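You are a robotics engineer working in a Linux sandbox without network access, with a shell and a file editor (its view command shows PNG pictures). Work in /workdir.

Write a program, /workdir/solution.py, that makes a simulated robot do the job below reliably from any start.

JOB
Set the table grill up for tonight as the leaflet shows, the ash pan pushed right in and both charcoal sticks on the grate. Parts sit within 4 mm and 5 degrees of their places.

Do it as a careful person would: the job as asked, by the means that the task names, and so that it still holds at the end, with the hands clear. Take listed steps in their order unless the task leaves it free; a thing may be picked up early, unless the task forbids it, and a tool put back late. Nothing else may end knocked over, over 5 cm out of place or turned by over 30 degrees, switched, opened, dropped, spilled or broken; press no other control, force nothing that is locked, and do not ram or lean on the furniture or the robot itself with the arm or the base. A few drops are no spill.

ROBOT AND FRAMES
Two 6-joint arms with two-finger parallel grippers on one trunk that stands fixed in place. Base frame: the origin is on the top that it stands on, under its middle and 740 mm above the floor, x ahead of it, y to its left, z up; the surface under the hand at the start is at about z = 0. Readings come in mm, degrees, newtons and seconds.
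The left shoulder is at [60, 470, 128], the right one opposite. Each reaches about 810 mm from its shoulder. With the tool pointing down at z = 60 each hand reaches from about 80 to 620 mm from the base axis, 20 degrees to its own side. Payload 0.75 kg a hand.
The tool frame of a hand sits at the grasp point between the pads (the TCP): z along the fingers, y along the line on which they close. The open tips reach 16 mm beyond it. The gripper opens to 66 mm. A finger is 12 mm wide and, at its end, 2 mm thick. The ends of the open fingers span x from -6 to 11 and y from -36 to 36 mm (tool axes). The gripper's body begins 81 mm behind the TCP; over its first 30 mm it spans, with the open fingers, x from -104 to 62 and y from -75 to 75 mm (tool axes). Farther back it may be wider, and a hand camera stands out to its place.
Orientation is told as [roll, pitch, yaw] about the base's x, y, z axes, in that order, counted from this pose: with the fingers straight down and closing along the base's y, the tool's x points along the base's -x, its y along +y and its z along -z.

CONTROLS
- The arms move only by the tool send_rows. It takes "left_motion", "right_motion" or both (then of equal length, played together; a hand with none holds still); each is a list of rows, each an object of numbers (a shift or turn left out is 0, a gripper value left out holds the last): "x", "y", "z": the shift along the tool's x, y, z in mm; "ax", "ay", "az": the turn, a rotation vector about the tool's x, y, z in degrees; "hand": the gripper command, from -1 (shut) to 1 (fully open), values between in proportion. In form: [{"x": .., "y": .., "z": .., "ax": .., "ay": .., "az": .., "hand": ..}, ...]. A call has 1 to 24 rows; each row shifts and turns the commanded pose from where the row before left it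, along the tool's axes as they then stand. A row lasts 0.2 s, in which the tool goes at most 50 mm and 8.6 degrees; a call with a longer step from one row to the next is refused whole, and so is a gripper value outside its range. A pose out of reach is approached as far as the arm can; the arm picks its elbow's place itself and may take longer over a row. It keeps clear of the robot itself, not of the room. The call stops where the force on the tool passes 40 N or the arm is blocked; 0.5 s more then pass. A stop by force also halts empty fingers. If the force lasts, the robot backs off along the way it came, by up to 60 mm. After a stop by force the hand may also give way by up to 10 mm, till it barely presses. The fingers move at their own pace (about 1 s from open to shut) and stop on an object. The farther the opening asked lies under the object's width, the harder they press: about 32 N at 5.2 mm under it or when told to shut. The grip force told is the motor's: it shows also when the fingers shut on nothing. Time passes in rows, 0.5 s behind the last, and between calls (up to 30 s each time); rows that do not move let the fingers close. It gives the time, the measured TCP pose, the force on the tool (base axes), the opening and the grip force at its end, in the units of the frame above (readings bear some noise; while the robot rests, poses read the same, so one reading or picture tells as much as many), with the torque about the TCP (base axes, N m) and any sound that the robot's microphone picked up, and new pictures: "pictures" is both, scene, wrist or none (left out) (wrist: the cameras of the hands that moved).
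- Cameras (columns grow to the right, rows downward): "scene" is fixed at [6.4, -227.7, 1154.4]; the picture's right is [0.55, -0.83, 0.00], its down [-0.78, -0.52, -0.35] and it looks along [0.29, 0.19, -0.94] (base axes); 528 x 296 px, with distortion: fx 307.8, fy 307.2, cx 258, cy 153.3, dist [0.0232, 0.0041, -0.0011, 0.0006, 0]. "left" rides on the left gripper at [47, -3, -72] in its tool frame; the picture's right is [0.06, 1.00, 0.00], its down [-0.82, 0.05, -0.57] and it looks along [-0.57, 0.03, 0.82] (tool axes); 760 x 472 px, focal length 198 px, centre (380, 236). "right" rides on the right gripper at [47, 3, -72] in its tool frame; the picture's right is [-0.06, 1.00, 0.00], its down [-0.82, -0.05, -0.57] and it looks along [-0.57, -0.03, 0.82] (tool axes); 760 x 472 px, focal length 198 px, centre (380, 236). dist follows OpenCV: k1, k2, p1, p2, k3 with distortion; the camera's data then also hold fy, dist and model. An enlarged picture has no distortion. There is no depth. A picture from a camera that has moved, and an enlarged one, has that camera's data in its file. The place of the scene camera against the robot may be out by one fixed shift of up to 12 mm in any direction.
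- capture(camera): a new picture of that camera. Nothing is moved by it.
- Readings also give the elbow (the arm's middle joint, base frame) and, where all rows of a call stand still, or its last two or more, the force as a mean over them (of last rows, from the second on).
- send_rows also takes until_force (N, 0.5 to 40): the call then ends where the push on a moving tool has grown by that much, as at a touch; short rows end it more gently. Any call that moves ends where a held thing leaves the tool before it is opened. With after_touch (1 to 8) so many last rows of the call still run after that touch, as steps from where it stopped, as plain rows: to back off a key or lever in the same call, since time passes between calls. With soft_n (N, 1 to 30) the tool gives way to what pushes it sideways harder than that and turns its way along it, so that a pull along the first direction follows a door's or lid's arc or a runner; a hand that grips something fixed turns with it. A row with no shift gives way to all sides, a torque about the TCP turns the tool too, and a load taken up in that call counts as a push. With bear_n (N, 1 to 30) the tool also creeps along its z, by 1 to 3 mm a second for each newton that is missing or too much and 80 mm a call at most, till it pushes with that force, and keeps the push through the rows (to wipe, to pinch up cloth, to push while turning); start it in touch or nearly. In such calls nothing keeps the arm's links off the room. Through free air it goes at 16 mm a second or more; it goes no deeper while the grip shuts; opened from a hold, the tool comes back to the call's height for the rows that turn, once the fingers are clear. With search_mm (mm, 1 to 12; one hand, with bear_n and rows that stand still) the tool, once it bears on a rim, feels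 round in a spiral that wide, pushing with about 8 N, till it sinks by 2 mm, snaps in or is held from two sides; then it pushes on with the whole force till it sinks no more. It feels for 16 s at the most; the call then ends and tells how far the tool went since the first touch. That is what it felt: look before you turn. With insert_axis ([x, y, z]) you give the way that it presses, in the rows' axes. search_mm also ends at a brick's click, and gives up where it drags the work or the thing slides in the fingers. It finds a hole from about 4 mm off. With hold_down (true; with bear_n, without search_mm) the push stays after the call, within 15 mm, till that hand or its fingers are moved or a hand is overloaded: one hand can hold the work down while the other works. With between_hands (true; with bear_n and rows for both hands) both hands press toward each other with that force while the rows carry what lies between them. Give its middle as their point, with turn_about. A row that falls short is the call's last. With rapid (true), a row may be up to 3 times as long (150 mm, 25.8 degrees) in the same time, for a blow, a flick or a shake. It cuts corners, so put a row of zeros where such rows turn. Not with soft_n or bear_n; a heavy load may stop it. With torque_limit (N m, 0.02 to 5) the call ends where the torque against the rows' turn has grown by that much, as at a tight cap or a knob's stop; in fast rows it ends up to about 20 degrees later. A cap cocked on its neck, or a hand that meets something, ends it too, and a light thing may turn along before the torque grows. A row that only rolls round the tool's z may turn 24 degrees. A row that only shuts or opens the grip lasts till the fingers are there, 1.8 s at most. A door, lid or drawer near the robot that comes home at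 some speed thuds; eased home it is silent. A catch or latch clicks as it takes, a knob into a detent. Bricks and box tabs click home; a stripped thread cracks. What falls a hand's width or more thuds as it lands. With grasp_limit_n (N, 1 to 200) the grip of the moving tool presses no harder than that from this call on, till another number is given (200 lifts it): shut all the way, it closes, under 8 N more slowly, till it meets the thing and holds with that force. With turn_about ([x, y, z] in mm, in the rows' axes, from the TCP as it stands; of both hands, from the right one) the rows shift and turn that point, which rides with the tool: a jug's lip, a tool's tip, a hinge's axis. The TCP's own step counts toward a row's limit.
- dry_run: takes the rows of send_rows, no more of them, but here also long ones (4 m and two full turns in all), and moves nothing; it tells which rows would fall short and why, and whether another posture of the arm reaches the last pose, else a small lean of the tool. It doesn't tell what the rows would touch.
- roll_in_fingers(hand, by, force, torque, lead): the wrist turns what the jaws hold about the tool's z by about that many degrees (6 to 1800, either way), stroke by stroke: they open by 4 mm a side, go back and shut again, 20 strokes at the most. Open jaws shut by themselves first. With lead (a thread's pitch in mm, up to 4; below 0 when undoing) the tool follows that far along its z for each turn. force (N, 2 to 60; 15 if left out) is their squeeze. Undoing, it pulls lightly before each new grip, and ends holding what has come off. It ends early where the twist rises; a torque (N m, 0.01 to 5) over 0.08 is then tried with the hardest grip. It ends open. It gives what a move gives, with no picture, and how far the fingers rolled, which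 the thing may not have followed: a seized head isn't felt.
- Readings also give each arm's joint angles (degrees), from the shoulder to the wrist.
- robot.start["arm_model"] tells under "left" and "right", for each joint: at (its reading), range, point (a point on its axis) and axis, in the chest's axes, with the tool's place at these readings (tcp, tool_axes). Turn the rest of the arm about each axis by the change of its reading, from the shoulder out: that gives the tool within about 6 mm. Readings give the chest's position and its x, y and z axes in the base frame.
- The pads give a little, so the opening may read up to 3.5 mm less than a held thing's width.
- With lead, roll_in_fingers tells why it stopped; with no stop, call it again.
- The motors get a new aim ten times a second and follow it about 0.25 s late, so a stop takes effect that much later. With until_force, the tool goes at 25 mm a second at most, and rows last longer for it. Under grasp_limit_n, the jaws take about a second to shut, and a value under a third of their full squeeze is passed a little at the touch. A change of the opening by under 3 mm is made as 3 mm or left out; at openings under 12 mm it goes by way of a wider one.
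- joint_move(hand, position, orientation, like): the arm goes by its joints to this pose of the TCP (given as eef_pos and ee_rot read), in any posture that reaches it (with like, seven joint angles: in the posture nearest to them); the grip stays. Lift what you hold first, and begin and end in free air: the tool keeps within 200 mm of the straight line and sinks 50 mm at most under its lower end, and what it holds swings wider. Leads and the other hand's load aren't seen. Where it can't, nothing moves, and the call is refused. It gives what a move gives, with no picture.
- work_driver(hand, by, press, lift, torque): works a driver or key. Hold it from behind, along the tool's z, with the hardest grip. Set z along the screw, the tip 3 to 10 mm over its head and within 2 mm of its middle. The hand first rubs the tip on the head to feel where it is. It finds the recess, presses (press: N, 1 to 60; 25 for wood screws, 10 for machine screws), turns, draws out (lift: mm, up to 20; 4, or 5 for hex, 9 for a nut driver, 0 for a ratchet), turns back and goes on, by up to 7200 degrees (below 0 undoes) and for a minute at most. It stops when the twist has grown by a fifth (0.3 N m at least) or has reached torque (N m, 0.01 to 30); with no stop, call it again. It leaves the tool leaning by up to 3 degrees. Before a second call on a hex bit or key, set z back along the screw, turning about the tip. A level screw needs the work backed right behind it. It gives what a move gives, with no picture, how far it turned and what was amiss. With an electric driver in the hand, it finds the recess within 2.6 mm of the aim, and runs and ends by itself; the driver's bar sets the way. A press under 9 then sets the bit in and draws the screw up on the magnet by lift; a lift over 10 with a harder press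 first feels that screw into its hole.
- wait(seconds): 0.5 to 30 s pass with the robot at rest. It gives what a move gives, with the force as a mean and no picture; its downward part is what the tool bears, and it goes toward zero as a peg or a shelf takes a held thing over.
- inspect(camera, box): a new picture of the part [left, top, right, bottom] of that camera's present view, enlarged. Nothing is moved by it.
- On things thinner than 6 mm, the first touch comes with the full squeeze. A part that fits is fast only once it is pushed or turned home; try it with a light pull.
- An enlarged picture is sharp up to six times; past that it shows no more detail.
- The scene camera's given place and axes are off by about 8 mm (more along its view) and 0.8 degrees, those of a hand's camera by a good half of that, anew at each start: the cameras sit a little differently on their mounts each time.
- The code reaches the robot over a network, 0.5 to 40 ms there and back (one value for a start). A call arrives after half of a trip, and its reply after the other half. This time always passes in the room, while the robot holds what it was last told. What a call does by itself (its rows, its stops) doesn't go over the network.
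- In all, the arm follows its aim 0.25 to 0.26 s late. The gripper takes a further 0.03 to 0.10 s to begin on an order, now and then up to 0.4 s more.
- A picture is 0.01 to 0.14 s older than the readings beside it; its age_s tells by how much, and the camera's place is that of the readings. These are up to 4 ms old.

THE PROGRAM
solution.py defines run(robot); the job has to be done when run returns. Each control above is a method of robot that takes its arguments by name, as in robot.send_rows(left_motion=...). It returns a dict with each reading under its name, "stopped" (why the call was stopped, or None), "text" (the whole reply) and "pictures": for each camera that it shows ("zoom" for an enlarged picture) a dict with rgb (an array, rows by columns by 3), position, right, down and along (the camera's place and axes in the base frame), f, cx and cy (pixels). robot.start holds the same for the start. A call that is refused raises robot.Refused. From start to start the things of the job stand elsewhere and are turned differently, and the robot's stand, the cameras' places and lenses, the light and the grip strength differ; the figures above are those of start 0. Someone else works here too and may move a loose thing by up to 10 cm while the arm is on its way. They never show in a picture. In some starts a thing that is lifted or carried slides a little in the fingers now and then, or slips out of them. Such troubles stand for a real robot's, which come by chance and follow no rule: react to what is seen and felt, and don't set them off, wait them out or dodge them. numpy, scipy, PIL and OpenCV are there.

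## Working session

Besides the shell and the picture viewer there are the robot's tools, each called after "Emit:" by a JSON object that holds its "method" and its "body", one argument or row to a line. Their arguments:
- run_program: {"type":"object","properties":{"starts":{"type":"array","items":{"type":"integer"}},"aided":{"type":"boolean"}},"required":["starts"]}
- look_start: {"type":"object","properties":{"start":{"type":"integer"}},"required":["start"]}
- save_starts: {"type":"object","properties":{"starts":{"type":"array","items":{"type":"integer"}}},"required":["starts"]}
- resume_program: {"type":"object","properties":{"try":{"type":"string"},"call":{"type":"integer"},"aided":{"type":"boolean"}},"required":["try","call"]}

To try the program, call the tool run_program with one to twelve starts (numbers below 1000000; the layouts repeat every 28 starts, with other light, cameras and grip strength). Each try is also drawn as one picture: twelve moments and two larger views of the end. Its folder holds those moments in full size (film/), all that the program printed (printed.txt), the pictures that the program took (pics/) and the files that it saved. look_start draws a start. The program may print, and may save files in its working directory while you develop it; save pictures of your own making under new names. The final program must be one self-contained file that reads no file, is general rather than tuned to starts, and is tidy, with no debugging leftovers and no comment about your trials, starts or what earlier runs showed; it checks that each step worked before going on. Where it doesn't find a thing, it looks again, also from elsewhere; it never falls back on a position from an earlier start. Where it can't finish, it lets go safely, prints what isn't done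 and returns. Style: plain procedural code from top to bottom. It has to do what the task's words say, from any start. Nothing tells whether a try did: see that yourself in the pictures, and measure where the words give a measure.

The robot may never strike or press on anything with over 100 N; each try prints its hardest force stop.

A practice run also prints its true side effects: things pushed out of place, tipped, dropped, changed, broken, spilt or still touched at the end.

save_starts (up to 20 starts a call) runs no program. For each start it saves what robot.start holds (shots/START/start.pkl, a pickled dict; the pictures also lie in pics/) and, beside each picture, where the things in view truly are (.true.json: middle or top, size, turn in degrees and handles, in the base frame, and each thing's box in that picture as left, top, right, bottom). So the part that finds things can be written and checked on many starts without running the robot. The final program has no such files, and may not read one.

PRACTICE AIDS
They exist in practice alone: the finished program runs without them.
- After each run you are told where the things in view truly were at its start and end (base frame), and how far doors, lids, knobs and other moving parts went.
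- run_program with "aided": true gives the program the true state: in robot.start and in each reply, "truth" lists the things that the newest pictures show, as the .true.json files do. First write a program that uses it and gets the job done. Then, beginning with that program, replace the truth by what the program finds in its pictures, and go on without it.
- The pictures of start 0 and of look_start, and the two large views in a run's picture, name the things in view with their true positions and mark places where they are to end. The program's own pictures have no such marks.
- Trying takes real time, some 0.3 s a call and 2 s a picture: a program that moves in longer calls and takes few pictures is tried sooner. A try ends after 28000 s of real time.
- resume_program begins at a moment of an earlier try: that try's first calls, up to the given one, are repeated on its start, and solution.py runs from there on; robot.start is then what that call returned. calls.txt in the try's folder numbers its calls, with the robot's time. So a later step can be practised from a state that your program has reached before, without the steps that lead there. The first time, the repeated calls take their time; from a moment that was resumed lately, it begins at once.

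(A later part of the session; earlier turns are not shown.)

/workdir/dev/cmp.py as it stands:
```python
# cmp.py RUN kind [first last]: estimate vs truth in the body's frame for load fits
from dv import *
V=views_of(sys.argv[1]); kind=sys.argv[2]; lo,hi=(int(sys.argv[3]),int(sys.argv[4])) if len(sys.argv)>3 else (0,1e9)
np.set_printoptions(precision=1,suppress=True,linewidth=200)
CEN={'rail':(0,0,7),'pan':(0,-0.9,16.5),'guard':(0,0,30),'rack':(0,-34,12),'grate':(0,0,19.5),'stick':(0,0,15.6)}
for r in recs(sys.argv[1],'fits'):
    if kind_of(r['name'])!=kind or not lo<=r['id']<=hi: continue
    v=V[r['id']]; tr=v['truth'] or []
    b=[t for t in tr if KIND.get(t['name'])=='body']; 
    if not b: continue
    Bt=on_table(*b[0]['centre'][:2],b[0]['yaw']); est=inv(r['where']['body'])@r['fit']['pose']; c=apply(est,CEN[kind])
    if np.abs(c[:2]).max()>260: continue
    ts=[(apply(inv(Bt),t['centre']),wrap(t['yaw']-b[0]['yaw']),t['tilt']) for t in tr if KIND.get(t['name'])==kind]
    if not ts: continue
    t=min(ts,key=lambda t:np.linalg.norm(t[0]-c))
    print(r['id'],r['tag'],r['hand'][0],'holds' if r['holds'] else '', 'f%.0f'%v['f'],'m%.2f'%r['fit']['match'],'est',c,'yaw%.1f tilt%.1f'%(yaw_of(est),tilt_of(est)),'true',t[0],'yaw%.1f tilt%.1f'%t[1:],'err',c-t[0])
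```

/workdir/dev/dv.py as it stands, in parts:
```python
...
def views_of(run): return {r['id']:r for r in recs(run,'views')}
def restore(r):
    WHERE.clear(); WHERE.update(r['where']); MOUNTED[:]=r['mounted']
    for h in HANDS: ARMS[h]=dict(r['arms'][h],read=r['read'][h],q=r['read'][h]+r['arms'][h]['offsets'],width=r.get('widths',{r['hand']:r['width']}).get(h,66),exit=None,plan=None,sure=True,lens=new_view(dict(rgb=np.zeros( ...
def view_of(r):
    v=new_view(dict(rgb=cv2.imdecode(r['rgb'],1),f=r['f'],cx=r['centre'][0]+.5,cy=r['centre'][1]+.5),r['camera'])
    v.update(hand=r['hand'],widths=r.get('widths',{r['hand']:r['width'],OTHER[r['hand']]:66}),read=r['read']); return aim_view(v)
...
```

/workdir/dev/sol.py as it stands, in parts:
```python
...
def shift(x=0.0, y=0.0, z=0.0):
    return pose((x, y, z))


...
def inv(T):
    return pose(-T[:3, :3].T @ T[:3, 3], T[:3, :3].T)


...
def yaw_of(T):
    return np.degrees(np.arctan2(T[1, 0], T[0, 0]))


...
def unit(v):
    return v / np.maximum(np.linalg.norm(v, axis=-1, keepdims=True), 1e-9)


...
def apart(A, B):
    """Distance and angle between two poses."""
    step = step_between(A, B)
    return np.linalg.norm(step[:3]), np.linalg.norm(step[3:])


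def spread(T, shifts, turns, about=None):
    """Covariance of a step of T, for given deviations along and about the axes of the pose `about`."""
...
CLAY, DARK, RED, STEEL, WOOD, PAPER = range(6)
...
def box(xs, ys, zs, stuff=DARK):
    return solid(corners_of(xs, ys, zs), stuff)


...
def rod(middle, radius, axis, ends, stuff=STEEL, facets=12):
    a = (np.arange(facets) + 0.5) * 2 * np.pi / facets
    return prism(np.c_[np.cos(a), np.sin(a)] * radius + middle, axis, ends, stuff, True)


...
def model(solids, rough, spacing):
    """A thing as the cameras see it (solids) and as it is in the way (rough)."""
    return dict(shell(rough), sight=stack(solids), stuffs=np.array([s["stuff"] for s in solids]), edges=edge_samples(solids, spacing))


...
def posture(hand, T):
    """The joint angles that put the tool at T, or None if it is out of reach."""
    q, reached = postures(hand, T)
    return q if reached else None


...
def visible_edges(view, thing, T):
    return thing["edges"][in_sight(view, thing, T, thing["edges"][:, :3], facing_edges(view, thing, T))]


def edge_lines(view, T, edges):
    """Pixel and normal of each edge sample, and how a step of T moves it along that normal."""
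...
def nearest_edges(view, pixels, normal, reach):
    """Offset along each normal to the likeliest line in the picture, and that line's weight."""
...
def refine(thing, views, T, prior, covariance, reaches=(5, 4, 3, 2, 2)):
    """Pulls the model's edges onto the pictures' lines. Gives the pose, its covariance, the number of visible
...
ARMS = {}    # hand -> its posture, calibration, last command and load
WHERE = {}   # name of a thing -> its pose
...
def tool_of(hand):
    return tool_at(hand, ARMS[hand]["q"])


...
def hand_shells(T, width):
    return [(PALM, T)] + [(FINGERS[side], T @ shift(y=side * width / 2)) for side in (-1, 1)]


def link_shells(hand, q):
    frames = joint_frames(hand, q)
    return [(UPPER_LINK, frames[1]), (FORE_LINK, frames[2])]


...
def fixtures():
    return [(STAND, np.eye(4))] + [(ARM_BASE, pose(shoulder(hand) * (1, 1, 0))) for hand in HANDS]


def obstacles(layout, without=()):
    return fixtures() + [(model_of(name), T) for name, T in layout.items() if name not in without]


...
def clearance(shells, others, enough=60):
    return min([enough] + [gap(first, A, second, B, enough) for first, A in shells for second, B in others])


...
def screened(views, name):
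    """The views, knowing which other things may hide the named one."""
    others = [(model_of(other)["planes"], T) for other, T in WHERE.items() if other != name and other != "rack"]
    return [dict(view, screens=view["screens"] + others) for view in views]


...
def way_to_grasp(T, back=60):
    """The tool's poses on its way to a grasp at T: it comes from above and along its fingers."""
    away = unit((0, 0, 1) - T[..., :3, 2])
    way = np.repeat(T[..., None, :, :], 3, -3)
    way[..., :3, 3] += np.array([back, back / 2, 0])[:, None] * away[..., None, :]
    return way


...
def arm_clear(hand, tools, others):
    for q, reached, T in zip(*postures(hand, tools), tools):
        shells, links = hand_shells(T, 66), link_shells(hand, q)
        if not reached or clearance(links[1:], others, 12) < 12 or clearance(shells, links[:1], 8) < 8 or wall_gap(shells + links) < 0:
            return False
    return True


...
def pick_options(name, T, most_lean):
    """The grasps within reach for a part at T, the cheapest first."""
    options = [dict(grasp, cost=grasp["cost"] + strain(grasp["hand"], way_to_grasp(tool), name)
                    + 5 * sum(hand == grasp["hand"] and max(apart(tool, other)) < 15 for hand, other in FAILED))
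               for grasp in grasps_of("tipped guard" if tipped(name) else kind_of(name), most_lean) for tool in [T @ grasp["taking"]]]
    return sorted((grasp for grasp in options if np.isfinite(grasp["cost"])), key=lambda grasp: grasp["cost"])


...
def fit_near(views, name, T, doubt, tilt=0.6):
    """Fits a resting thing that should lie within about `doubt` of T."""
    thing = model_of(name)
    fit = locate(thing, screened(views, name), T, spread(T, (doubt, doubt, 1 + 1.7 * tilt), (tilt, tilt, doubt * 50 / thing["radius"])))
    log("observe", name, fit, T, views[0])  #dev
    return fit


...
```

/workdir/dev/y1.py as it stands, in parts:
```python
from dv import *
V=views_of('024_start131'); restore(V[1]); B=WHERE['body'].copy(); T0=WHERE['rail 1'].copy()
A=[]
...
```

View /tmp/m.png

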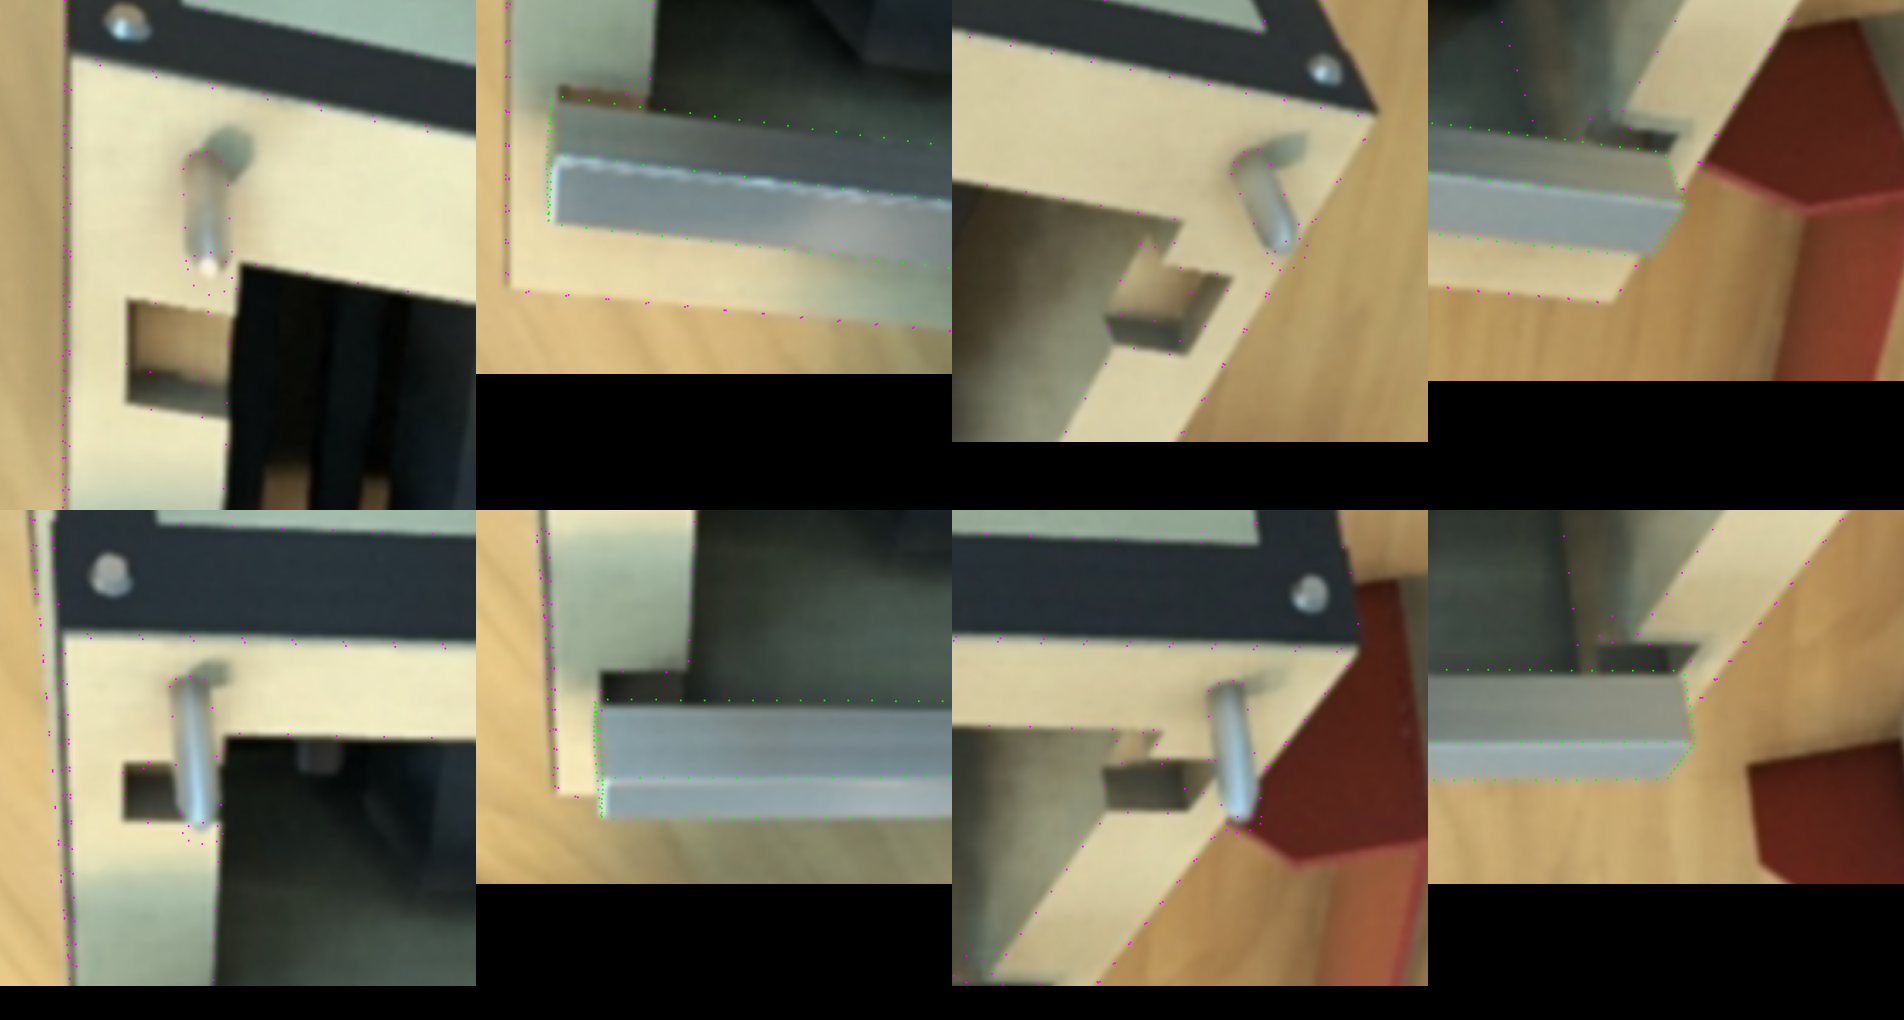

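```bash
cd /workdir/runs; grep -B12 "did not get to the pan" 023_start138/log.txt | cut -c1-170; echo; grep -E "settled|at pan" 023_start126/log.txt | head -20; echo; grep -B8 "not gripped" 023_start131/log.txt | cut -c1-170; grep -h -E "guard" 023_start1{16,29,31,38}/log.txt | grep -E "at |down|sits|shut"; grep -h -E "rack" 023_start1{16,29}/log.txt | grep -E "at |down|sits|shut"
```

```text
62 t175 observe guard #19 0.90/0.83/177 [ 2.8  1.7  1.4 -0.  -0.1 -0.3]
64 t179 ease [ 0.2 -0.  -3.1 -0.2  0.3 -0.1] [0.3 0.1 9.7]
69 t184 observe stick 2 #20 0.81/0.80/191 [-0.3  0.4  0.7 -0.2  0.   0.2]
69 t184 aside pan ('right', (0, -66), array([ 0.,  0., -1.]), array([ 274.4, -349.8]))
71 t190 observe pan #21 0.85/0.80/253 [-14.5 -25.5   1.4   0.3  -0.4   0.4]
71 t190 observe stick 1 #21 0.93/0.90/97 [ 0.1 -1.5  0.5 -0.1  0.1 -0.1]
71 t190 observe stick 2 #21 0.93/0.83/144 [ 1.6 -0.8 -0.4 -0.  -0.1  0.1]
73 t192 observe pan #22 0.81/0.66/147 [-0.8  0.6 -0.4  0.1  0.3  0.1]
74 t194 ease [ 0.5  0.5 -2.9  0.1 -0.  -0.3] [-0.1  1.5  5.8]
75 t195 ease [  1.    1.1 -18.2   0.3  -0.2  -0.1] [-0.4  1.8  4.3]
76 t196 ease [  0.8   1.2 -18.3   0.4  -0.3  -0.1] [1.6 0.4 5.4]
77 t198 ease [  1.    1.2 -18.8   0.5  -0.5  -0.2] [-0.6  1.3  5.4]
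77 t198 TROUBLE the right hand did not get to the pan

62 t183 settled pan [ 0.3  0.1  0.5 -0.1  0.1  0. ]
64 t185 at pan 0 [ 2.9 -0.4  2.5 -0.  -0.2  0.2] -0.2
66 t187 settled pan [ 0.4  0.6 -0.9  0.1  0.  -0.3]
70 t192 at pan 0 [-2.8 49.9  0.8 -0.1  0.2  0.2] 50.1
74 t196 settled pan [-0.5  0.6 -0.6  0.2  0.1 -0. ]
78 t201 at pan 1 [-2.9 49.8 -0.1 -0.3  0.7  0.1] 50.1
83 t206 settled pan [-0.3  0.1  0.1 -0.1  0.   0.3]
87 t210 at pan 2 [-1.  49.6 -2.1 -0.5  0.4 -0. ] 49.9
89 t213 settled pan [-0.9 -0.2  1.5  0.   0.2  0.1]
93 t218 at pan 3 [-3.5 48.2  5.6  0.3 -0.2  2.3] 50.6
96 t221 settled pan [ 0.1  0.5  0.3  0.1 -0.1  0.2]
100 t226 at pan 4 [-4.6 50.1 -1.1 -0.1  0.5  0.3] 50.4
104 t230 settled pan [0.1 0.1 0.1 0.  0.1 0. ]
108 t235 at pan 5 [ 1.1 49.9  0.2 -0.4  0.1  0.1] 50.2
112 t239 settled pan [-0.9  0.  -0.5 -0.1 -0.  -0. ]
116 t244 at pan 6 [-4.4 49.8 -5.3 -0.2 -0.2 -0. ] 49.9
120 t248 settled pan [ 0.4 -0.2  0.   0.1 -0.2 -0.3]
124 t253 at pan 7 [ 2.8 -1.8  5.5 -0.5  0.1  0.6] -0.9
128 t256 settled pan [-0.5 -0.5  0.2 -0.1  0.1 -0.4]
132 t262 at pan 0 [-0.3 -2.8  1.3  1.1  1.  -0.1] -2.7

645 t1123 sits stick 2 [-1.   0.8  1.1 -0.2  0.3 -0.2] [1.4 1.4]
645 t1123 plan rail 1 left [ 0.5  0.  -0.9]
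649 t1135 observe rail 1 #171 0.59/0.44/101 [ 1.8 -5.9  0.9  0.  -0.1 -0.2]
651 t1138 observe rail 1 #172 0.71/0.65/101 [ 0.1 -1.7  1.5  0.   0.1 -0. ]
653 t1140 ease [1.2 0.9 0.6 0.3 0.  0.2] [ 1.7 -0.2  4.1]
654 t1141 ease [ 0.4  0.1  0.3  0.   0.2 -0.4] [-1.9 -0.7  4.1]
655 t1142 observe rail 1 #173 0.71/0.69/99 [-0.5  5.1 -4.  -0.2  0.5  0.2]
657 t1144 shut rail 1 [ 0.1  0.6 -0.6] 0.0
657 t1144 TROUBLE the rail 1 was not gripped
514 t931 shut guard [ 0.4 -0.5 -0.2] 2.4
529 t959 at guard 0 [ 1.2 -0.6 -2.7 -0.4 -0.2  0.1] 3.3
535 t964 at guard 0 [ 0.4 -0.3 -4.2 -0.  -0.3 -0.1] 4.8
543 t972 at guard 1 [-0.2 -0.5 -0.3 -0.1 -0.2  0.2] 0.8
547 t976 down guard 0 [-0.3 -0.2  0.2 -0.  -0.   0.1] -0.1
552 t982 sits guard [-0.4 -0.1  0.7 -0.7 -0.1  0.1] [1.  1.2]
791 t1418 sits guard [ 0.6  1.   0.5 -0.2  0.1  0. ] [1.4 0.9]
834 t1494 sits guard [-0.   1.6 -0.8  1.3  0.2 -0. ] [1.6 2. ]
669 t1223 shut guard [ 0.6 -0.  -0.4] 4.4
697 t1280 shut guard [ 0.1 -0.1 -1.2] 2.4
706 t1301 at guard 0 [-0.8 -0.8  0.2 -0.3  0.2  0.2] 0.3
710 t1305 at guard 0 [ 0.5 -0.1 -0.7  0.1 -0.  -0.1] 0.8
712 t1307 down guard 0 [-0.1 -0.5 -0.8 -0.4 -0.1 -0.1] 1.1
717 t1313 sits guard [-0.1  0.2 -0.3  0.   0.  -0.1] [0.4 0.4]
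861 t1508 shut guard [-0.5 -0.4 -1.3] 2.9
886 t1560 shut guard [0.1 0.9 0. ] 2.3
898 t1583 at guard 0 [ 0.6  0.7  1.  -0.  -0.   0.4] -1.0
903 t1588 at guard 0 [ 0.6 -0.1 -0.4  0.1 -0.3 -0.1] 1.1
907 t1592 down guard 0 [-0.4  0.2  0.6 -0.2 -0.1 -0.1] -0.3
912 t1598 sits guard [-0.2  0.4  0.6 -0.9 -0.2 -0.1] [1.6 1.5]
629 t1070 shut guard [-0.1  0.3 -0.1] 2.4
659 t1126 shut guard [-0.6  0.7 -0.4] 2.4
673 t1152 at guard 0 [-0.3  0.4  0.1 -0.  -0.1  0. ] 0.2
675 t1154 at guard 0 [ 0.5 -0.6  1.  -0.1 -0.1 -0.1] -0.7
678 t1157 down guard 0 [-0.1 -0.1 -0.4 -0.3  0.  -0.1] 0.6
683 t1163 sits guard [-0.  -0.   0.1 -0.9 -0.  -0.1] [1.1 0.6]
55 t168 shut rack [ 0.   0.4 -0.3] 26.9
565 t1009 shut rack [ 0.2  0.6 -0.4] 26.9
581 t1039 at rack 0 [ 1.3  1.2 -0.2 -1.4  1.7 -0.4] 4.4
589 t1047 down rack 0 [ 0.4 -1.5 -4.   0.2 -1.2  0.1] 6.2
599 t1057 down rack 1 [ 0.4 -1.1 -4.2  0.5 -1.1  0.4] 6.6
606 t1065 down rack 2 [-0.1 -1.2 -3.9  0.3 -1.3  0.3] 6.3
616 t1075 down rack 3 [-0.3  0.8 -4.2  0.4 -1.2  0.5] 6.6
623 t1083 down rack 4 [-0.7 -0.8 -4.4  0.6 -1.2  0.5] 7.0
630 t1090 down rack 5 [ 3.2 -1.  -3.9  0.3 -0.9  0.5] 5.8
640 t1101 down rack 6 [-1.4 -1.3 -4.9  0.6 -1.1  0.2] 7.4
646 t1108 down rack 7 [-0.1  2.2 -5.4 -0.6 -1.6  0.8] 8.8
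801 t1437 shut rack [ 0.4 -0.7 -0.2] 26.9
817 t1465 at rack 0 [ 1.   0.1  1.3 -0.1 -0.1  0.2] -1.0
823 t1471 down rack 0 [ 0.6 -0.6  0.4 -0.6 -0.2  0.2] 0.4
828 t1477 sits rack [ 0.4 -0.3  0.3 -0.3 -0.2  0.2] [0.9 1.1]
834 t1494 sits rack [-1.4 -1.3 -1.2  0.2  0.4  0.3] [2.4 2. ]
726 t1332 shut rack [0.  0.5 0.1] 26.9
742 t1362 at rack 0 [ 0.8  0.9 -0.2  0.   1.4 -0.3] 2.6
750 t1370 down rack 0 [  1.3  -1.3 -10.5  -0.4   5.3  -0. ] 19.9
760 t1381 down rack 1 [ -0.    0.2 -10.8   0.    5.3  -0.1] 19.8
770 t1391 down rack 2 [-0.3 -3.7 -5.8 -0.9  0.3 -0.6] 7.2
780 t1401 down rack 3 [-0.8  1.4 -4.7 -0.8  1.6  0.5] 8.2
790 t1412 down rack 4 [-0.8 -1.4 -4.7 -0.9  1.7  0.7] 8.4
799 t1421 down rack 5 [ 3.2 -0.5 -4.7 -0.8  1.5  0.7] 8.1
808 t1430 down rack 6 [-0.7 -2.9 -4.9 -2.5  0.8  0.2] 8.7
815 t1439 down rack 7 [ 3.   2.2 -4.9 -1.7  0.3  0.3] 7.0
893 t1624 shut rack [-0.  -0.2  0.6] 26.9
913 t1648 shut rack [ 1.1 -0.2 -0.5] 26.9
933 t1673 shut rack [0.2 0.7 0.1] 26.9
```

```bash
cd /workdir/dev; export OMP_NUM_THREADS=1 OPENBLAS_NUM_THREADS=1; for s in 116 129 131 138; do python3 cmp.py 023_start$s guard | grep load | cut -c1-150; done; python3 cmp.py 023_start116 rack | grep load | cut -c1-150 | head -30; python3 - <<'E'
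from dv import *
V=views_of('023_start116'); s={}
for r in V.values():
    for t in r['truth'] or []: s.setdefault(t['name'],(t['size'],t['foot_top_z']))
print(s); print(V[max(V)]['truth'])
E
```

```text
128 load r holds f198 m0.89 est [  0.9  44.4 201.5] yaw-0.1 tilt0.1 true [  2.3  45.6 202. ] yaw0.0 tilt0.0 err [-1.4 -1.3 -0.5]
129 load l  f329 m0.85 est [  2.   45.1 202.9] yaw-0.2 tilt0.3 true [  2.1  44.7 202. ] yaw0.0 tilt0.0 err [-0.1  0.5  0.9]
130 load l  f329 m0.83 est [ -1.1  43.8 184.7] yaw-0.1 tilt0.4 true [ -1.3  43.4 184. ] yaw0.0 tilt0.0 err [0.2 0.4 0.7]
131 load l  f330 m0.81 est [ -0.2  43.7 174.2] yaw0.1 tilt0.3 true [ -0.3  43.2 174. ] yaw0.0 tilt0.0 err [0.1 0.5 0.2]
132 load l  f330 m0.82 est [ -1.5  42.7 181.3] yaw-0.3 tilt0.4 true [ -1.5  42.4 181. ] yaw-1.0 tilt0.0 err [0.  0.3 0.3]
133 load l  f330 m0.80 est [  0.3  43.9 170.3] yaw-0.2 tilt0.2 true [ -0.3  43.2 170. ] yaw0.0 tilt1.0 err [0.6 0.7 0.3]
134 load l  f330 m0.84 est [  0.3  43.6 155.8] yaw-0.1 tilt0.0 true [ -0.3  43.2 155. ] yaw0.0 tilt1.0 err [0.6 0.4 0.8]
181 load r holds f198 m0.89 est [176.7 176.8  82.6] yaw-16.6 tilt0.7 true [176.7 179.2  81. ] yaw-16.0 tilt1.0 err [ 0.  -2.4  1.6]
186 load l holds f198 m0.91 est [177.3 178.5  88.5] yaw-16.2 tilt0.7 true [176.8 180.1  88. ] yaw-16.0 tilt0.0 err [ 0.5 -1.6  0.5]
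187 load l holds f198 m0.94 est [ -0.3  42.5 203.1] yaw0.1 tilt2.7 true [  1.3  45.3 201. ] yaw0.0 tilt0.0 err [-1.6 -2.8  2.1]
188 load r  f253 m0.97 est [ -0.3  43.5 202.2] yaw0.0 tilt0.2 true [  0.3  45.4 201. ] yaw0.0 tilt0.0 err [-0.6 -1.9  1.2]
189 load r  f260 m0.95 est [  0.7  44.1 181.8] yaw-0.2 tilt0.3 true [  1.5  46.2 181. ] yaw0.0 tilt0.0 err [-0.7 -2.2  0.8]
190 load r  f263 m0.90 est [ -0.5  43.5 170.7] yaw0.1 tilt0.1 true [  0.2  44.4 170. ] yaw0.0 tilt0.0 err [-0.7 -0.9  0.7]
191 load r  f268 m0.90 est [  0.2  43.7 156.8] yaw0.1 tilt0.4 true [  0.2  44.4 155. ] yaw0.0 tilt0.0 err [-0.  -0.7  1.8]
230 load r holds f198 m0.93 est [ 256.1 -215.3   85.4] yaw-67.8 tilt4.4 true [ 255.9 -214.5   85. ] yaw-68.0 tilt4.0 err [ 0.2 -0.7  0.4]
231 load r holds f198 m0.94 est [-152.4 -120.8   85.3] yaw-23.6 tilt0.5 true [-152.5 -121.7   83. ] yaw-24.0 tilt0.0 err [0.1 0.9 2.3]
236 load l holds f198 m0.93 est [-153.7 -121.5   83.8] yaw-23.5 tilt0.3 true [-152.1 -122.7   83. ] yaw-23.0 tilt0.0 err [-1.5  1.2  0.8]
237 load l holds f198 m0.92 est [ -0.5  43.4 200.1] yaw0.2 tilt0.5 true [  0.6  43.1 199. ] yaw0.0 tilt1.0 err [-1.1  0.3  1.1]
238 load r  f330 m0.90 est [ -0.2  43.2 201.5] yaw0.2 tilt1.3 true [  0.2  44.  201. ] yaw0.0 tilt0.0 err [-0.4 -0.8  0.5]
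239 load r  f338 m0.88 est [ -0.6  42.7 181. ] yaw-0.4 tilt0.0 true [ -0.7  43.7 180. ] yaw0.0 tilt1.0 err [ 0.1 -0.9  1. ]
240 load r  f340 m0.88 est [ -0.5  43.5 170.4] yaw0.1 tilt0.3 true [ -0.7  43.7 170. ] yaw0.0 tilt1.0 err [ 0.2 -0.1  0.4]
241 load r  f342 m0.84 est [  0.5  43.1 155.4] yaw0.1 tilt0.3 true [  0.6  43.1 155. ] yaw0.0 tilt1.0 err [-0.1  0.   0.4]
158 load r holds f198 m0.83 est [-161.2 -124.3   84. ] yaw-12.6 tilt0.2 true [-160.5 -125.5   85. ] yaw-13.0 tilt1.0 err [-0.7  1.2 -1. ]
163 load l holds f198 m0.87 est [-156.7 -127.4   97.1] yaw-11.2 tilt4.9 true [-160.5 -125.5   88. ] yaw-13.0 tilt0.0 err [ 3.8 -1.8  9.1]
164 load l holds f198 m0.87 est [ -0.1  44.  200.5] yaw-0.4 tilt0.3 true [ -2.6  44.7 192. ] yaw-2.0 tilt5.0 err [ 2.5 -0.7  8.5]
165 load r  f327 m0.82 est [ -3.8  45.  194.2] yaw-1.3 tilt4.3 true [ -2.6  44.7 193. ] yaw-2.0 tilt5.0 err [-1.3  0.3  1.2]
166 load r  f333 m0.85 est [  0.3  43.  181.9] yaw-0.0 tilt0.1 true [  0.6  42.9 181. ] yaw0.0 tilt1.0 err [-0.2  0.   0.9]
167 load r  f334 m0.87 est [ -0.5  43.9 169. ] yaw0.1 tilt0.1 true [  0.1  43.8 168. ] yaw0.0 tilt1.0 err [-0.6  0.1  1. ]
168 load r  f334 m0.86 est [  0.1  43.3 156.4] yaw0.1 tilt0.3 true [  0.1  43.8 155. ] yaw0.0 tilt1.0 err [-0.1 -0.6  1.4]
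139 load l holds f198 m0.74 est [ 194.3 -221.3   67.9] yaw88.0 tilt0.1 true [ 190.6 -223.6   68. ] yaw87.0 tilt0.0 err [ 3.8  2.3 -0.1]
140 load l holds f198 m0.70 est [ -0.6 -33.6 172.5] yaw-0.1 tilt0.7 true [ -2.6 -33.3 172. ] yaw-1.0 tilt0.0 err [ 1.9 -0.4  0.5]
141 load r  f358 m0.70 est [ -1.6 -34.5 175.1] yaw-0.7 tilt1.8 true [ -2.6 -33.3 174. ] yaw-1.0 tilt0.0 err [ 1.  -1.2  1.1]
142 load r  f376 m0.77 est [ -1.4 -35.5 147.4] yaw0.4 tilt2.2 true [ -0.6 -33.7 148. ] yaw0.0 tilt2.0 err [-0.8 -1.8 -0.6]
143 load r  f388 m0.78 est [ -0.3 -32.5 135.1] yaw-0.1 tilt1.2 true [  0.1 -30.8 136. ] yaw0.0 tilt2.0 err [-0.3 -1.7 -0.9]
144 load r  f376 m0.76 est [  0.8 -35.5 149.8] yaw0.2 tilt0.5 true [  0.6 -33.  150. ] yaw0.0 tilt2.0 err [ 0.2 -2.5 -0.2]
145 load r  f388 m0.77 est [ -0.3 -32.8 135.5] yaw-0.4 tilt1.2 true [  0.1 -30.8 136. ] yaw-1.0 tilt2.0 err [-0.4 -2.  -0.5]
146 load r  f376 m0.76 est [ -2.3 -33.2 148.6] yaw-0.1 tilt0.7 true [ -2.3 -32.3 149. ] yaw0.0 tilt2.0 err [ 0.  -0.9 -0.4]
147 load r  f388 m0.74 est [  0.2 -32.8 135. ] yaw-0.3 tilt1.3 true [  0.1 -30.8 136. ] yaw-1.0 tilt2.0 err [ 0.1 -1.9 -1. ]
148 load r  f374 m0.77 est [ -0.9 -36.6 149. ] yaw-0.2 tilt0.8 true [ -1.1 -35.7 149. ] yaw0.0 tilt2.0 err [ 0.1 -0.9  0. ]
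149 load r  f386 m0.74 est [  0.2 -34.7 135.5] yaw-0.5 tilt1.2 true [  0.4 -34.  136. ] yaw-1.0 tilt2.0 err [-0.1 -0.7 -0.5]
150 load r  f376 m0.76 est [  0.2 -34.5 147.3] yaw-0.1 tilt0.3 true [  0.6 -33.  148. ] yaw-1.0 tilt1.0 err [-0.4 -1.5 -0.7]
151 load r  f388 m0.74 est [  0.7 -33.  135.8] yaw-0.5 tilt1.3 true [  1. -31. 136.] yaw-1.0 tilt2.0 err [-0.4 -2.  -0.2]
152 load r  f376 m0.76 est [ -3.4 -35.7 146.8] yaw0.2 tilt0.4 true [ -3.5 -33.1 148. ] yaw0.0 tilt2.0 err [ 0.1 -2.6 -1.2]
153 load r  f386 m0.74 est [ -3.4 -33.  135.1] yaw-0.5 tilt0.9 true [ -3.1 -31.1 136. ] yaw-1.0 tilt3.0 err [-0.3 -1.9 -0.9]
154 load r  f377 m0.75 est [ -0.7 -32.1 148.8] yaw-0.2 tilt0.9 true [ -1.1 -31.6 149. ] yaw0.0 tilt2.0 err [ 0.4 -0.5 -0.2]
155 load r  f388 m0.76 est [  1.5 -32.6 136.3] yaw-0.2 tilt1.2 true [  1. -31. 136.] yaw-1.0 tilt2.0 err [ 0.5 -1.6  0.3]
156 load r  f374 m0.76 est [ -0.8 -37.6 148.1] yaw-0.2 tilt0.8 true [ -1.1 -35.7 148. ] yaw-1.0 tilt2.0 err [ 0.3 -1.9  0.1]
157 load r  f385 m0.75 est [ -0.  -36.3 136. ] yaw-0.8 tilt1.8 true [ -0.8 -34.7 135. ] yaw-1.0 tilt2.0 err [ 0.8 -1.6  1. ]
159 load l holds f198 m0.68 est [  12.7 -250.2   89.4] yaw-13.4 tilt13.4 true [  10.1 -249.7   88. ] yaw-14.0 tilt13.0 err [ 2.6 -0.6  1.4]
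203 load l holds f198 m0.73 est [  13.4 -248.7   66.9] yaw-12.8 tilt0.7 true [  10.3 -248.7   66. ] yaw-13.0 tilt0.0 err [ 3.1 -0.   0.9]
204 load l holds f198 m0.75 est [ -0.3 -34.3 174. ] yaw-0.3 tilt0.6 true [ -2.6 -33.3 174. ] yaw-1.0 tilt1.0 err [ 2.3 -1.   0. ]
205 load r  f294 m0.78 est [ -3.1 -34.1 174.2] yaw-0.3 tilt0.4 true [ -2.6 -33.3 174. ] yaw-1.0 tilt1.0 err [-0.5 -0.8  0.2]
206 load r  f307 m0.76 est [ -1.1 -34.2 146.7] yaw-0.2 tilt0.1 true [ -0.4 -32.8 147. ] yaw-1.0 tilt0.0 err [-0.7 -1.4 -0.3]
207 load r  f306 m0.75 est [ -0.6 -33.5 130.2] yaw-0.2 tilt0.6 true [ -0.2 -31.8 131. ] yaw0.0 tilt0.0 err [-0.5 -1.7 -0.8]
{'table grill body': ([250.0, 150.0, 146.0], [0.0, 146.0]), 'ash pan': ([120.0, 149.0, 34.0], [0.0, 34.0]), 'fire grate': ([200.0, 100.0, 40.0], [0.0, 40.0]), 'charcoal stick': ([36.0, 80.0, 31.0], [0.0, 31.0]), 'steel rail': ([232.0, 14.0, 14.0], [0.0, 14.0]), 'wind guard': ([247.0, 60.0, 60.0], [0.0, 60.0]), 'grill rack': ([197.0, 183.0, 24.0], [0.0, 24.0]), 'leaflet': ([420.0, 193.0, 265.0], [0.0, 265.0])}
[{'name': 'table grill body', 'centre': [366.0, -14.0, 73.0], 'size': [250.0, 150.0, 146.0], 'yaw': -167.0, 'tilt': 0, 'foot_top_z': [0.0, 146.0]}, {'name': 'ash pan', 'centre': [358.0, 16.0, 45.0], 'size': [120.0, 149.0, 34.0], 'yaw': -167.0, 'tilt': 0, 'foot_top_z': [28.0, 62.0]}, {'name': 'fire grate', 'centre': [366.0, -13.0, 78.0], 'size': [200.0, 100.0, 40.0], 'yaw': 13.0, 'tilt': 0, 'foot_top_z': [58.0, 98.0]}, {'name': 'charcoal stick', 'centre': [311.0, -26.0, 82.0], 'size': [36.0, 80.0, 31.0], 'yaw': 12.0, 'tilt': 0, 'foot_top_z': [66.0, 97.0]}, {'name': 'steel rail', 'centre': [357.0, 21.0, 124.0], 'size': [232.0, 14.0, 14.0], 'yaw': -167.0, 'tilt': 0, 'foot_top_z': [117.0, 131.0]}, {'name': 'charcoal stick', 'centre': [421.0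, -2.0, 82.0], 'size': [36.0, 80.0, 31.0], 'yaw': 13.0, 'tilt': 0, 'foot_top_z': [66.0, 97.0]}, {'name': 'steel rail', 'centre': [375.0, -51.0, 124.0], 'size': [232.0, 14.0, 14.0], 'yaw': -167.0, 'tilt': 0, 'foot_top_z': [117.0, 131.0]}, {'name': 'wind guard', 'centre': [376.0, -56.0, 155.0], 'size': [247.0, 60.0, 60.0], 'yaw': -167.0, 'tilt': 0, 'foot_top_z': [125.0, 185.0]}, {'name': 'grill rack', 'centre': [359.0, 17.0, 131.0], 'size': [197.0, 183.0, 24.0], 'yaw': -167.0, 'tilt': 0, 'foot_top_z': [119.0, 143.0]}]
```

```bash
cd /workdir/dev; export OMP_NUM_THREADS=1 OPENBLAS_NUM_THREADS=1; cat > y2.py <<'E'
from dv import *
import sol
P0=dict(hx=125,hy=75,ix=103,iy=53,nx=117.3,n0=29,n1=45,nf=117,low=7,b0=22,b1=108,bx=110.9,t=0.5,px=108,py=64,pr=3,ph=19.5,sx=53,ledge=58,floor=28,lx=45,l0=70.5,l1=105)
def bm(p,spacing=2.5):
    g=type('P',(),p); R=125
    rough=[box((-g.hx,g.hx),(g.iy,g.hy),(g.low,R),CLAY),box((-g.hx,g.hx),(-g.hy,-g.iy),(g.ledge,R),CLAY),box((-g.hx,g.hx),(-g.hy,g.iy),(g.low,g.floor),CLAY)]
    fine=[box((-g.lx,g.lx),(-g.hy-.3,-g.hy),(g.l0,g.l1),PAPER)]
    for s in (-1,1):
        rough+=[box((g.sx*s,g.hx*s),(-g.hy,g.iy),(g.floor,g.ledge),CLAY),box((g.ix*s,g.hx*s),(-g.iy,g.iy),(g.ledge,g.nf),CLAY),box((g.nx*s,g.hx*s),(-g.iy,g.iy),(g.nf,R),CLAY),rod((g.px*s,g.py),g.pr,2,(R,R+g.ph),facets=8)]
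        rough+=[box((g.ix*s,g.nx*s),ys,(g.nf,R),CLAY) for ys in ((-g.iy,-g.n1),(-g.n0,g.n0),(g.n1,g.iy))]
        fine+=[box((g.bx*s,g.hx*s),ys,(g.b0,g.b1)) for ys in ((-g.hy-g.t,-g.hy),(g.hy,g.hy+g.t))]
        for zs in ((g.low,g.b0),(g.b1,R-.3)):
            fine+=[box((-g.hx-g.t,g.hx+g.t),(g.hy*s,(g.hy+g.t)*s),zs),box((g.hx*s,(g.hx+g.t)*s),(-g.hy,g.hy),zs)]
    return rough+fine,rough
views=[]
for run,ids in (('024_start131',(2,3,4,5)),('023_start118',(26,27)),('023_start116',None),('023_start138',None),('023_start135',None),('023_start129',None),('023_start112',None)):
    V=views_of(run); last=None; n=0
    for i,r in V.items():
        if (ids and i not in ids) or r['f']<300 or (not ids and ('guard' in r['mounted'] or n>=4)): continue
        if last is not None and apart(last,r['camera'])[0]<30: continue
        last=r['camera']; restore(r); v=screened([view_of(r)],'body')[0]; f=fit_near([v],'body',WHERE['body'],5,.8)
        if f['match']>.75: views.append([v,f['pose']]); n+=1
print(len(views))
p=dict(P0); keys=[k for k in p if k not in('t',)]
def moved(solids0,solids1,pts):
    # displacement of sample points: by the corners of the nearest edge
    E0=np.array([[e[0],e[1]] for s in solids0 for e in s['edges']]); E1=np.array([[s1['corners'][np.argmin(np.linalg.norm(s1['corners']-e[j],axis=1))] for j in (0,1)] for s,s1 in zip(solids0,solids1) for e in s['edges']])
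    return E0,E1-E0
for it in range(3):
    S,rough=bm(p); M=model(S,rough,2.5); E0=np.array([[e[0],e[1]] for s in S for e in s['edges']])
    D=np.array([moved(S,bm(dict(p,**{k:p[k]+.1}))[0],None)[1]/.1 for k in keys]).mean(2)   # key, edge, 3
    pts=M['edges'][:,:3]; d=E0[:,1]-E0[:,0]; t=np.clip(((pts[:,None]-E0[:,0])*d).sum(2)/(d*d).sum(1),0,1); own=(np.linalg.norm(E0[:,0]+t[...,None]*d-pts[:,None],axis=2)+(1-np.abs(M['edges'][:,3:6]@unit(d).T))).argmin(1)
    M['edges']=np.c_[M['edges'],own]; H=np.eye(len(keys))/1.5**2; b=(np.array([P0[k]-p[k] for k in keys]))/1.5**2; H[0,0]+=1e4; b[0]+=1e4*(125-p['hx'])
    for vv in views:
        v,T=vv; T=vv[1]=refine(M,[v],T,T,spread(T,3,1))['pose']; e=visible_edges(v,M,T); px,nm,sl=edge_lines(v,T,e); off,w=nearest_edges(v,px,nm,3)
        w=w/(1+(off/1.0)**2)**2*.3; J=np.einsum('kni,ni->nk',D[:,e[:,-1].astype(int)]@T[:3,:3].T,sl[:,:3]); A=np.c_[sl,J]; N=A.T@(A*w[:,None]); g=A.T@(w*off)
        K=N[6:,:6]@np.linalg.inv(N[:6,:6]); H+=N[6:,6:]-K@N[:6,6:]; b+=g[6:]-K@g[:6]
    dx=np.linalg.solve(H,b); sd=np.sqrt(np.diag(np.linalg.inv(H)))
    for k,x in zip(keys,dx): p[k]+=x
    print(' '.join('%s=%.2f(%.2f)'%(k,p[k],s) for k,s in zip(keys,sd)))
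E
time python3 y2.py
```

```text
25
hx=125.00(0.01) hy=74.99(0.02) ix=102.92(0.03) iy=52.85(0.03) nx=117.35(0.05) n0=29.07(0.05) n1=44.92(0.05) nf=117.04(0.08) low=7.18(0.11) b0=22.08(0.08) b1=108.04(0.06) bx=110.96(0.04) px=107.96(0.06) py=64.00(0.07) pr=3.01(0.04) ph=19.43(0.17) sx=52.85(0.06) ledge=57.97(0.10) floor=28.08(0.20) lx=45.19(0.15) l0=69.63(0.49) l1=106.17(0.55)
hx=125.00(0.01) hy=75.11(0.03) ix=102.90(0.03) iy=52.80(0.03) nx=117.37(0.05) n0=29.06(0.05) n1=44.87(0.06) nf=117.08(0.08) low=7.38(0.15) b0=22.16(0.10) b1=107.86(0.12) bx=110.92(0.06) px=107.95(0.06) py=63.97(0.07) pr=3.01(0.04) ph=19.34(0.18) sx=52.83(0.06) ledge=57.97(0.10) floor=28.05(0.20) lx=45.29(0.14) l0=69.61(0.31) l1=107.38(0.46)
hx=125.00(0.01) hy=75.04(0.02) ix=102.91(0.03) iy=52.81(0.03) nx=117.38(0.05) n0=29.09(0.05) n1=44.89(0.06) nf=117.06(0.08) low=7.33(0.11) b0=22.15(0.08) b1=108.04(0.06) bx=110.97(0.04) px=107.95(0.06) py=63.98(0.07) pr=3.02(0.04) ph=19.32(0.17) sx=52.83(0.05) ledge=57.91(0.10) floor=28.08(0.20) lx=45.29(0.14) l0=69.17(0.31) l1=107.53(0.25)
real	0m10.916s
user	0m10.606s
sys	0m0.320s
```

```bash
cd /workdir; cp -r src /tmp/src_bak3; cat dev/ed.py; export OMP_NUM_THREADS=1 OPENBLAS_NUM_THREADS=1; cd dev; python3 - <<'E'
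from dv import *
V=views_of('023_start126'); r=V[74]; restore(r); T=WHERE['stick 2']; print(T[:3,3],yaw_of(T))
for g in pick_options('stick 2',T,30):
    tools=way_to_grasp(T@g['taking']); o=obstacles(WHERE,['stick 2'])
    print(g['hand'],g['open'],g['taking'][:3,2],round(g['cost'],1),[round(clearance(hand_shells(t,g['open'])[:1],o),1) for t in tools],[round(clearance(hand_shells(t,g['open'])[1:],o),1) for t in tools],arm_clear(g['hand'],tools,o))
V=views_of('023_start138'); r=V[22]; restore(r); T=tool_of('right')
print('138',T[:3,3],T[:3,2],clearance(hand_shells(T,34)[:1],fixtures()),clearance(hand_shells(shift(z=-12)@T,34)[:1],fixtures()),clearance(hand_shells(shift(z=-12)@T,34)[1:],fixtures()),clearance(hand_shells(shift(z=-12)@T,34),link_shells('right',posture('right',shift(z=-12)@T))[:1]),ARMS['right']['q'])
E
grep -n -E "^7[0-9] " ../runs/023_start138/calls.txt
```

```text
import re
def sub(f, a, b, cnt=1):
    p='/workdir/src/'+f; s=open(p).read(); assert s.count(a)>=1, (f,a); open(p,'w').write(s.replace(a,b) if cnt==0 else s.replace(a,b,cnt))
def func(f, name, new):
    p='/workdir/src/'+f; s=open(p).read()
    m=re.search(r'^def %s\(.*?(?=^\n\n\S|\Z)'%name, s, re.S|re.M); assert m,(f,name)
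    open(p,'w').write(s[:m.start()]+new.strip('\n')+'\n'+s[m.end():])
[ 209.8  -397.51   -0.64] 32.92086355557981
right 50 [ 0.    0.17 -0.98] 0.5 [np.float32(23.4), np.float32(12.6), np.float32(-9.7)] [np.float32(12.2), np.float32(5.4), np.float32(-4.6)] True
right 50 [ 0.  0. -1.] 0.5 [np.float32(21.8), np.float32(17.4), np.float32(-11.5)] [np.float32(11.9), np.float32(4.3), np.float32(-5.9)] True
right 50 [ 0.    0.17 -0.98] 0.6 [np.float32(23.0), np.float32(12.6), np.float32(-10.1)] [np.float32(12.1), np.float32(4.4), np.float32(-4.6)] True
right 50 [ 0.  0. -1.] 0.6 [np.float32(21.8), np.float32(17.4), np.float32(-11.9)] [np.float32(11.8), np.float32(4.3), np.float32(-5.9)] True
right 50 [-0.   -0.17 -0.98] 0.7 [np.float32(21.8), np.float32(12.2), np.float32(-12.3)] [np.float32(11.6), np.float32(3.9), np.float32(-6.2)] False
right 50 [-0.   -0.17 -0.98] 0.7 [np.float32(21.6), np.float32(11.1), np.float32(-11.7)] [np.float32(11.5), np.float32(3.0), np.float32(-6.2)] False
right 50 [ 0.    0.34 -0.94] 0.7 [np.float32(23.7), np.float32(12.0), np.float32(-8.5)] [np.float32(12.5), np.float32(5.2), np.float32(-4.6)] True
right 50 [ 0.    0.34 -0.94] 0.7 [np.float32(23.7), np.float32(11.0), np.float32(-8.1)] [np.float32(12.4), np.float32(5.2), np.float32(-4.6)] True
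right 50 [-0.   -0.34 -0.94] 0.9 [np.float32(21.7), np.float32(1.7), np.float32(-11.6)] [np.float32(11.3), np.float32(1.7), np.float32(-7.8)] False
right 50 [-0.   -0.34 -0.94] 0.9 [np.float32(21.7), np.float32(4.6), np.float32(-12.1)] [np.float32(11.3), np.float32(2.0), np.float32(-7.7)] False
right 50 [ 0.    0.5  -0.87] 1.0 [np.float32(28.2), np.float32(11.9), np.float32(-1.1)] [np.float32(12.8), np.float32(5.4), np.float32(-4.5)] True
right 50 [ 0.    0.5  -0.87] 1.2 [np.float32(27.5), np.float32(12.6), np.float32(-4.8)] [np.float32(12.8), np.float32(5.4), np.float32(-4.5)] True
right 50 [-0.   -0.5  -0.87] 1.2 [np.float32(15.3), np.float32(-0.8), np.float32(-11.8)] [np.float32(10.5), np.float32(-0.1), np.float32(-7.8)] False
right 50 [-0.   -0.5  -0.87] 1.2 [np.float32(19.3), np.float32(-0.1), np.float32(-12.0)] [np.float32(11.1), np.float32(1.7), np.float32(-7.8)] False
right 50 [ 0.    0.64 -0.77] 1.5 [np.float32(27.8), np.float32(12.9), np.float32(4.4)] [np.float32(13.1), np.float32(5.9), np.float32(-2.6)] True
right 50 [-0.   -0.64 -0.77] 1.7 [np.float32(12.3), np.float32(-0.5), np.float32(-12.2)] [np.float32(7.4), np.float32(-3.1), np.float32(-7.7)] True
right 50 [-0.   -0.64 -0.77] 2.0 [np.float32(12.3), np.float32(-0.1), np.float32(-11.5)] [np.float32(7.9), np.float32(-2.0), np.float32(-7.7)] True
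right 50 [ 0.    0.64 -0.77] 2.4 [np.float32(31.9), np.float32(16.7), np.float32(4.0)] [np.float32(13.1), np.float32(5.9), np.float32(-3.8)] True
right 44 [ 0.    0.17 -0.98] 2.5 [np.float32(23.4), np.float32(12.6), np.float32(-9.7)] [np.float32(15.2), np.float32(8.2), np.float32(-1.6)] True
right 44 [ 0.  0. -1.] 2.5 [np.float32(21.8), np.float32(17.4), np.float32(-11.5)] [np.float32(14.9), np.float32(5.8), np.float32(-3.0)] True
right 44 [ 0.    0.17 -0.98] 2.6 [np.float32(23.0), np.float32(12.6), np.float32(-10.1)] [np.float32(15.1), np.float32(7.4), np.float32(-1.7)] True
right 44 [ 0.  0. -1.] 2.6 [np.float32(21.8), np.float32(17.4), np.float32(-11.9)] [np.float32(14.8), np.float32(5.8), np.float32(-3.0)] True
right 44 [-0.   -0.17 -0.98] 2.7 [np.float32(21.8), np.float32(12.2), np.float32(-12.3)] [np.float32(14.6), np.float32(5.3), np.float32(-4.2)] False
right 44 [-0.   -0.17 -0.98] 2.7 [np.float32(21.6), np.float32(11.1), np.float32(-11.7)] [np.float32(14.5), np.float32(5.1), np.float32(-3.3)] False
right 44 [ 0.    0.34 -0.94] 2.7 [np.float32(23.7), np.float32(12.0), np.float32(-8.5)] [np.float32(14.5), np.float32(8.0), np.float32(-1.6)] True
right 44 [ 0.    0.34 -0.94] 2.7 [np.float32(23.7), np.float32(11.0), np.float32(-8.1)] [np.float32(14.9), np.float32(8.0), np.float32(-1.6)] True
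right 44 [-0.   -0.34 -0.94] 2.9 [np.float32(21.7), np.float32(1.7), np.float32(-11.6)] [np.float32(14.0), np.float32(4.7), np.float32(-4.9)] False
right 44 [-0.   -0.34 -0.94] 2.9 [np.float32(21.7), np.float32(4.6), np.float32(-12.1)] [np.float32(14.3), np.float32(5.0), np.float32(-4.8)] False
right 44 [ 0.    0.5  -0.87] 3.0 [np.float32(28.2), np.float32(11.9), np.float32(-1.1)] [np.float32(15.8), np.float32(8.2), np.float32(-1.6)] True
right 44 [ 0.    0.5  -0.87] 3.2 [np.float32(27.5), np.float32(12.6), np.float32(-4.8)] [np.float32(15.8), np.float32(8.2), np.float32(-1.6)] True
right 44 [-0.   -0.5  -0.87] 3.2 [np.float32(15.3), np.float32(-0.8), np.float32(-11.8)] [np.float32(10.7), np.float32(1.1), np.float32(-4.8)] False
right 44 [-0.   -0.5  -0.87] 3.2 [np.float32(19.3), np.float32(-0.1), np.float32(-12.0)] [np.float32(11.8), np.float32(3.1), np.float32(-4.8)] False
right 44 [ 0.    0.64 -0.77] 3.5 [np.float32(27.8), np.float32(12.9), np.float32(4.4)] [np.float32(16.1), np.float32(7.4), np.float32(-0.9)] True
right 44 [-0.   -0.64 -0.77] 3.7 [np.float32(12.3), np.float32(-0.5), np.float32(-12.2)] [np.float32(10.4), np.float32(-0.2), np.float32(-4.7)] True
right 44 [-0.   -0.64 -0.77] 4.0 [np.float32(12.3), np.float32(-0.1), np.float32(-11.5)] [np.float32(10.5), np.float32(-0.2), np.float32(-4.7)] True
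right 44 [ 0.    0.64 -0.77] 4.4 [np.float32(31.9), np.float32(16.7), np.float32(4.0)] [np.float32(16.1), np.float32(8.8), np.float32(-0.9)] True
138 [ 187.88 -376.33   55.8 ] [ 0.   -0.01 -1.  ] 4.8441544 4.8441544 2.3864975 60 [ 36.89 -28.67 151.86  -0.63  57.07  39.68]
70:70 189.6 s send_rows
71:71 191.7 s send_rows
72:72 192.4 s send_rows
73:73 193.9 s send_rows
74:74 194.8 s send_rows
75:75 196.3 s send_rows
76:76 197.8 s send_rows
77:77 198.6 s send_rows
78:78 200.5 s send_rows
79:79 204.1 s send_rows
```

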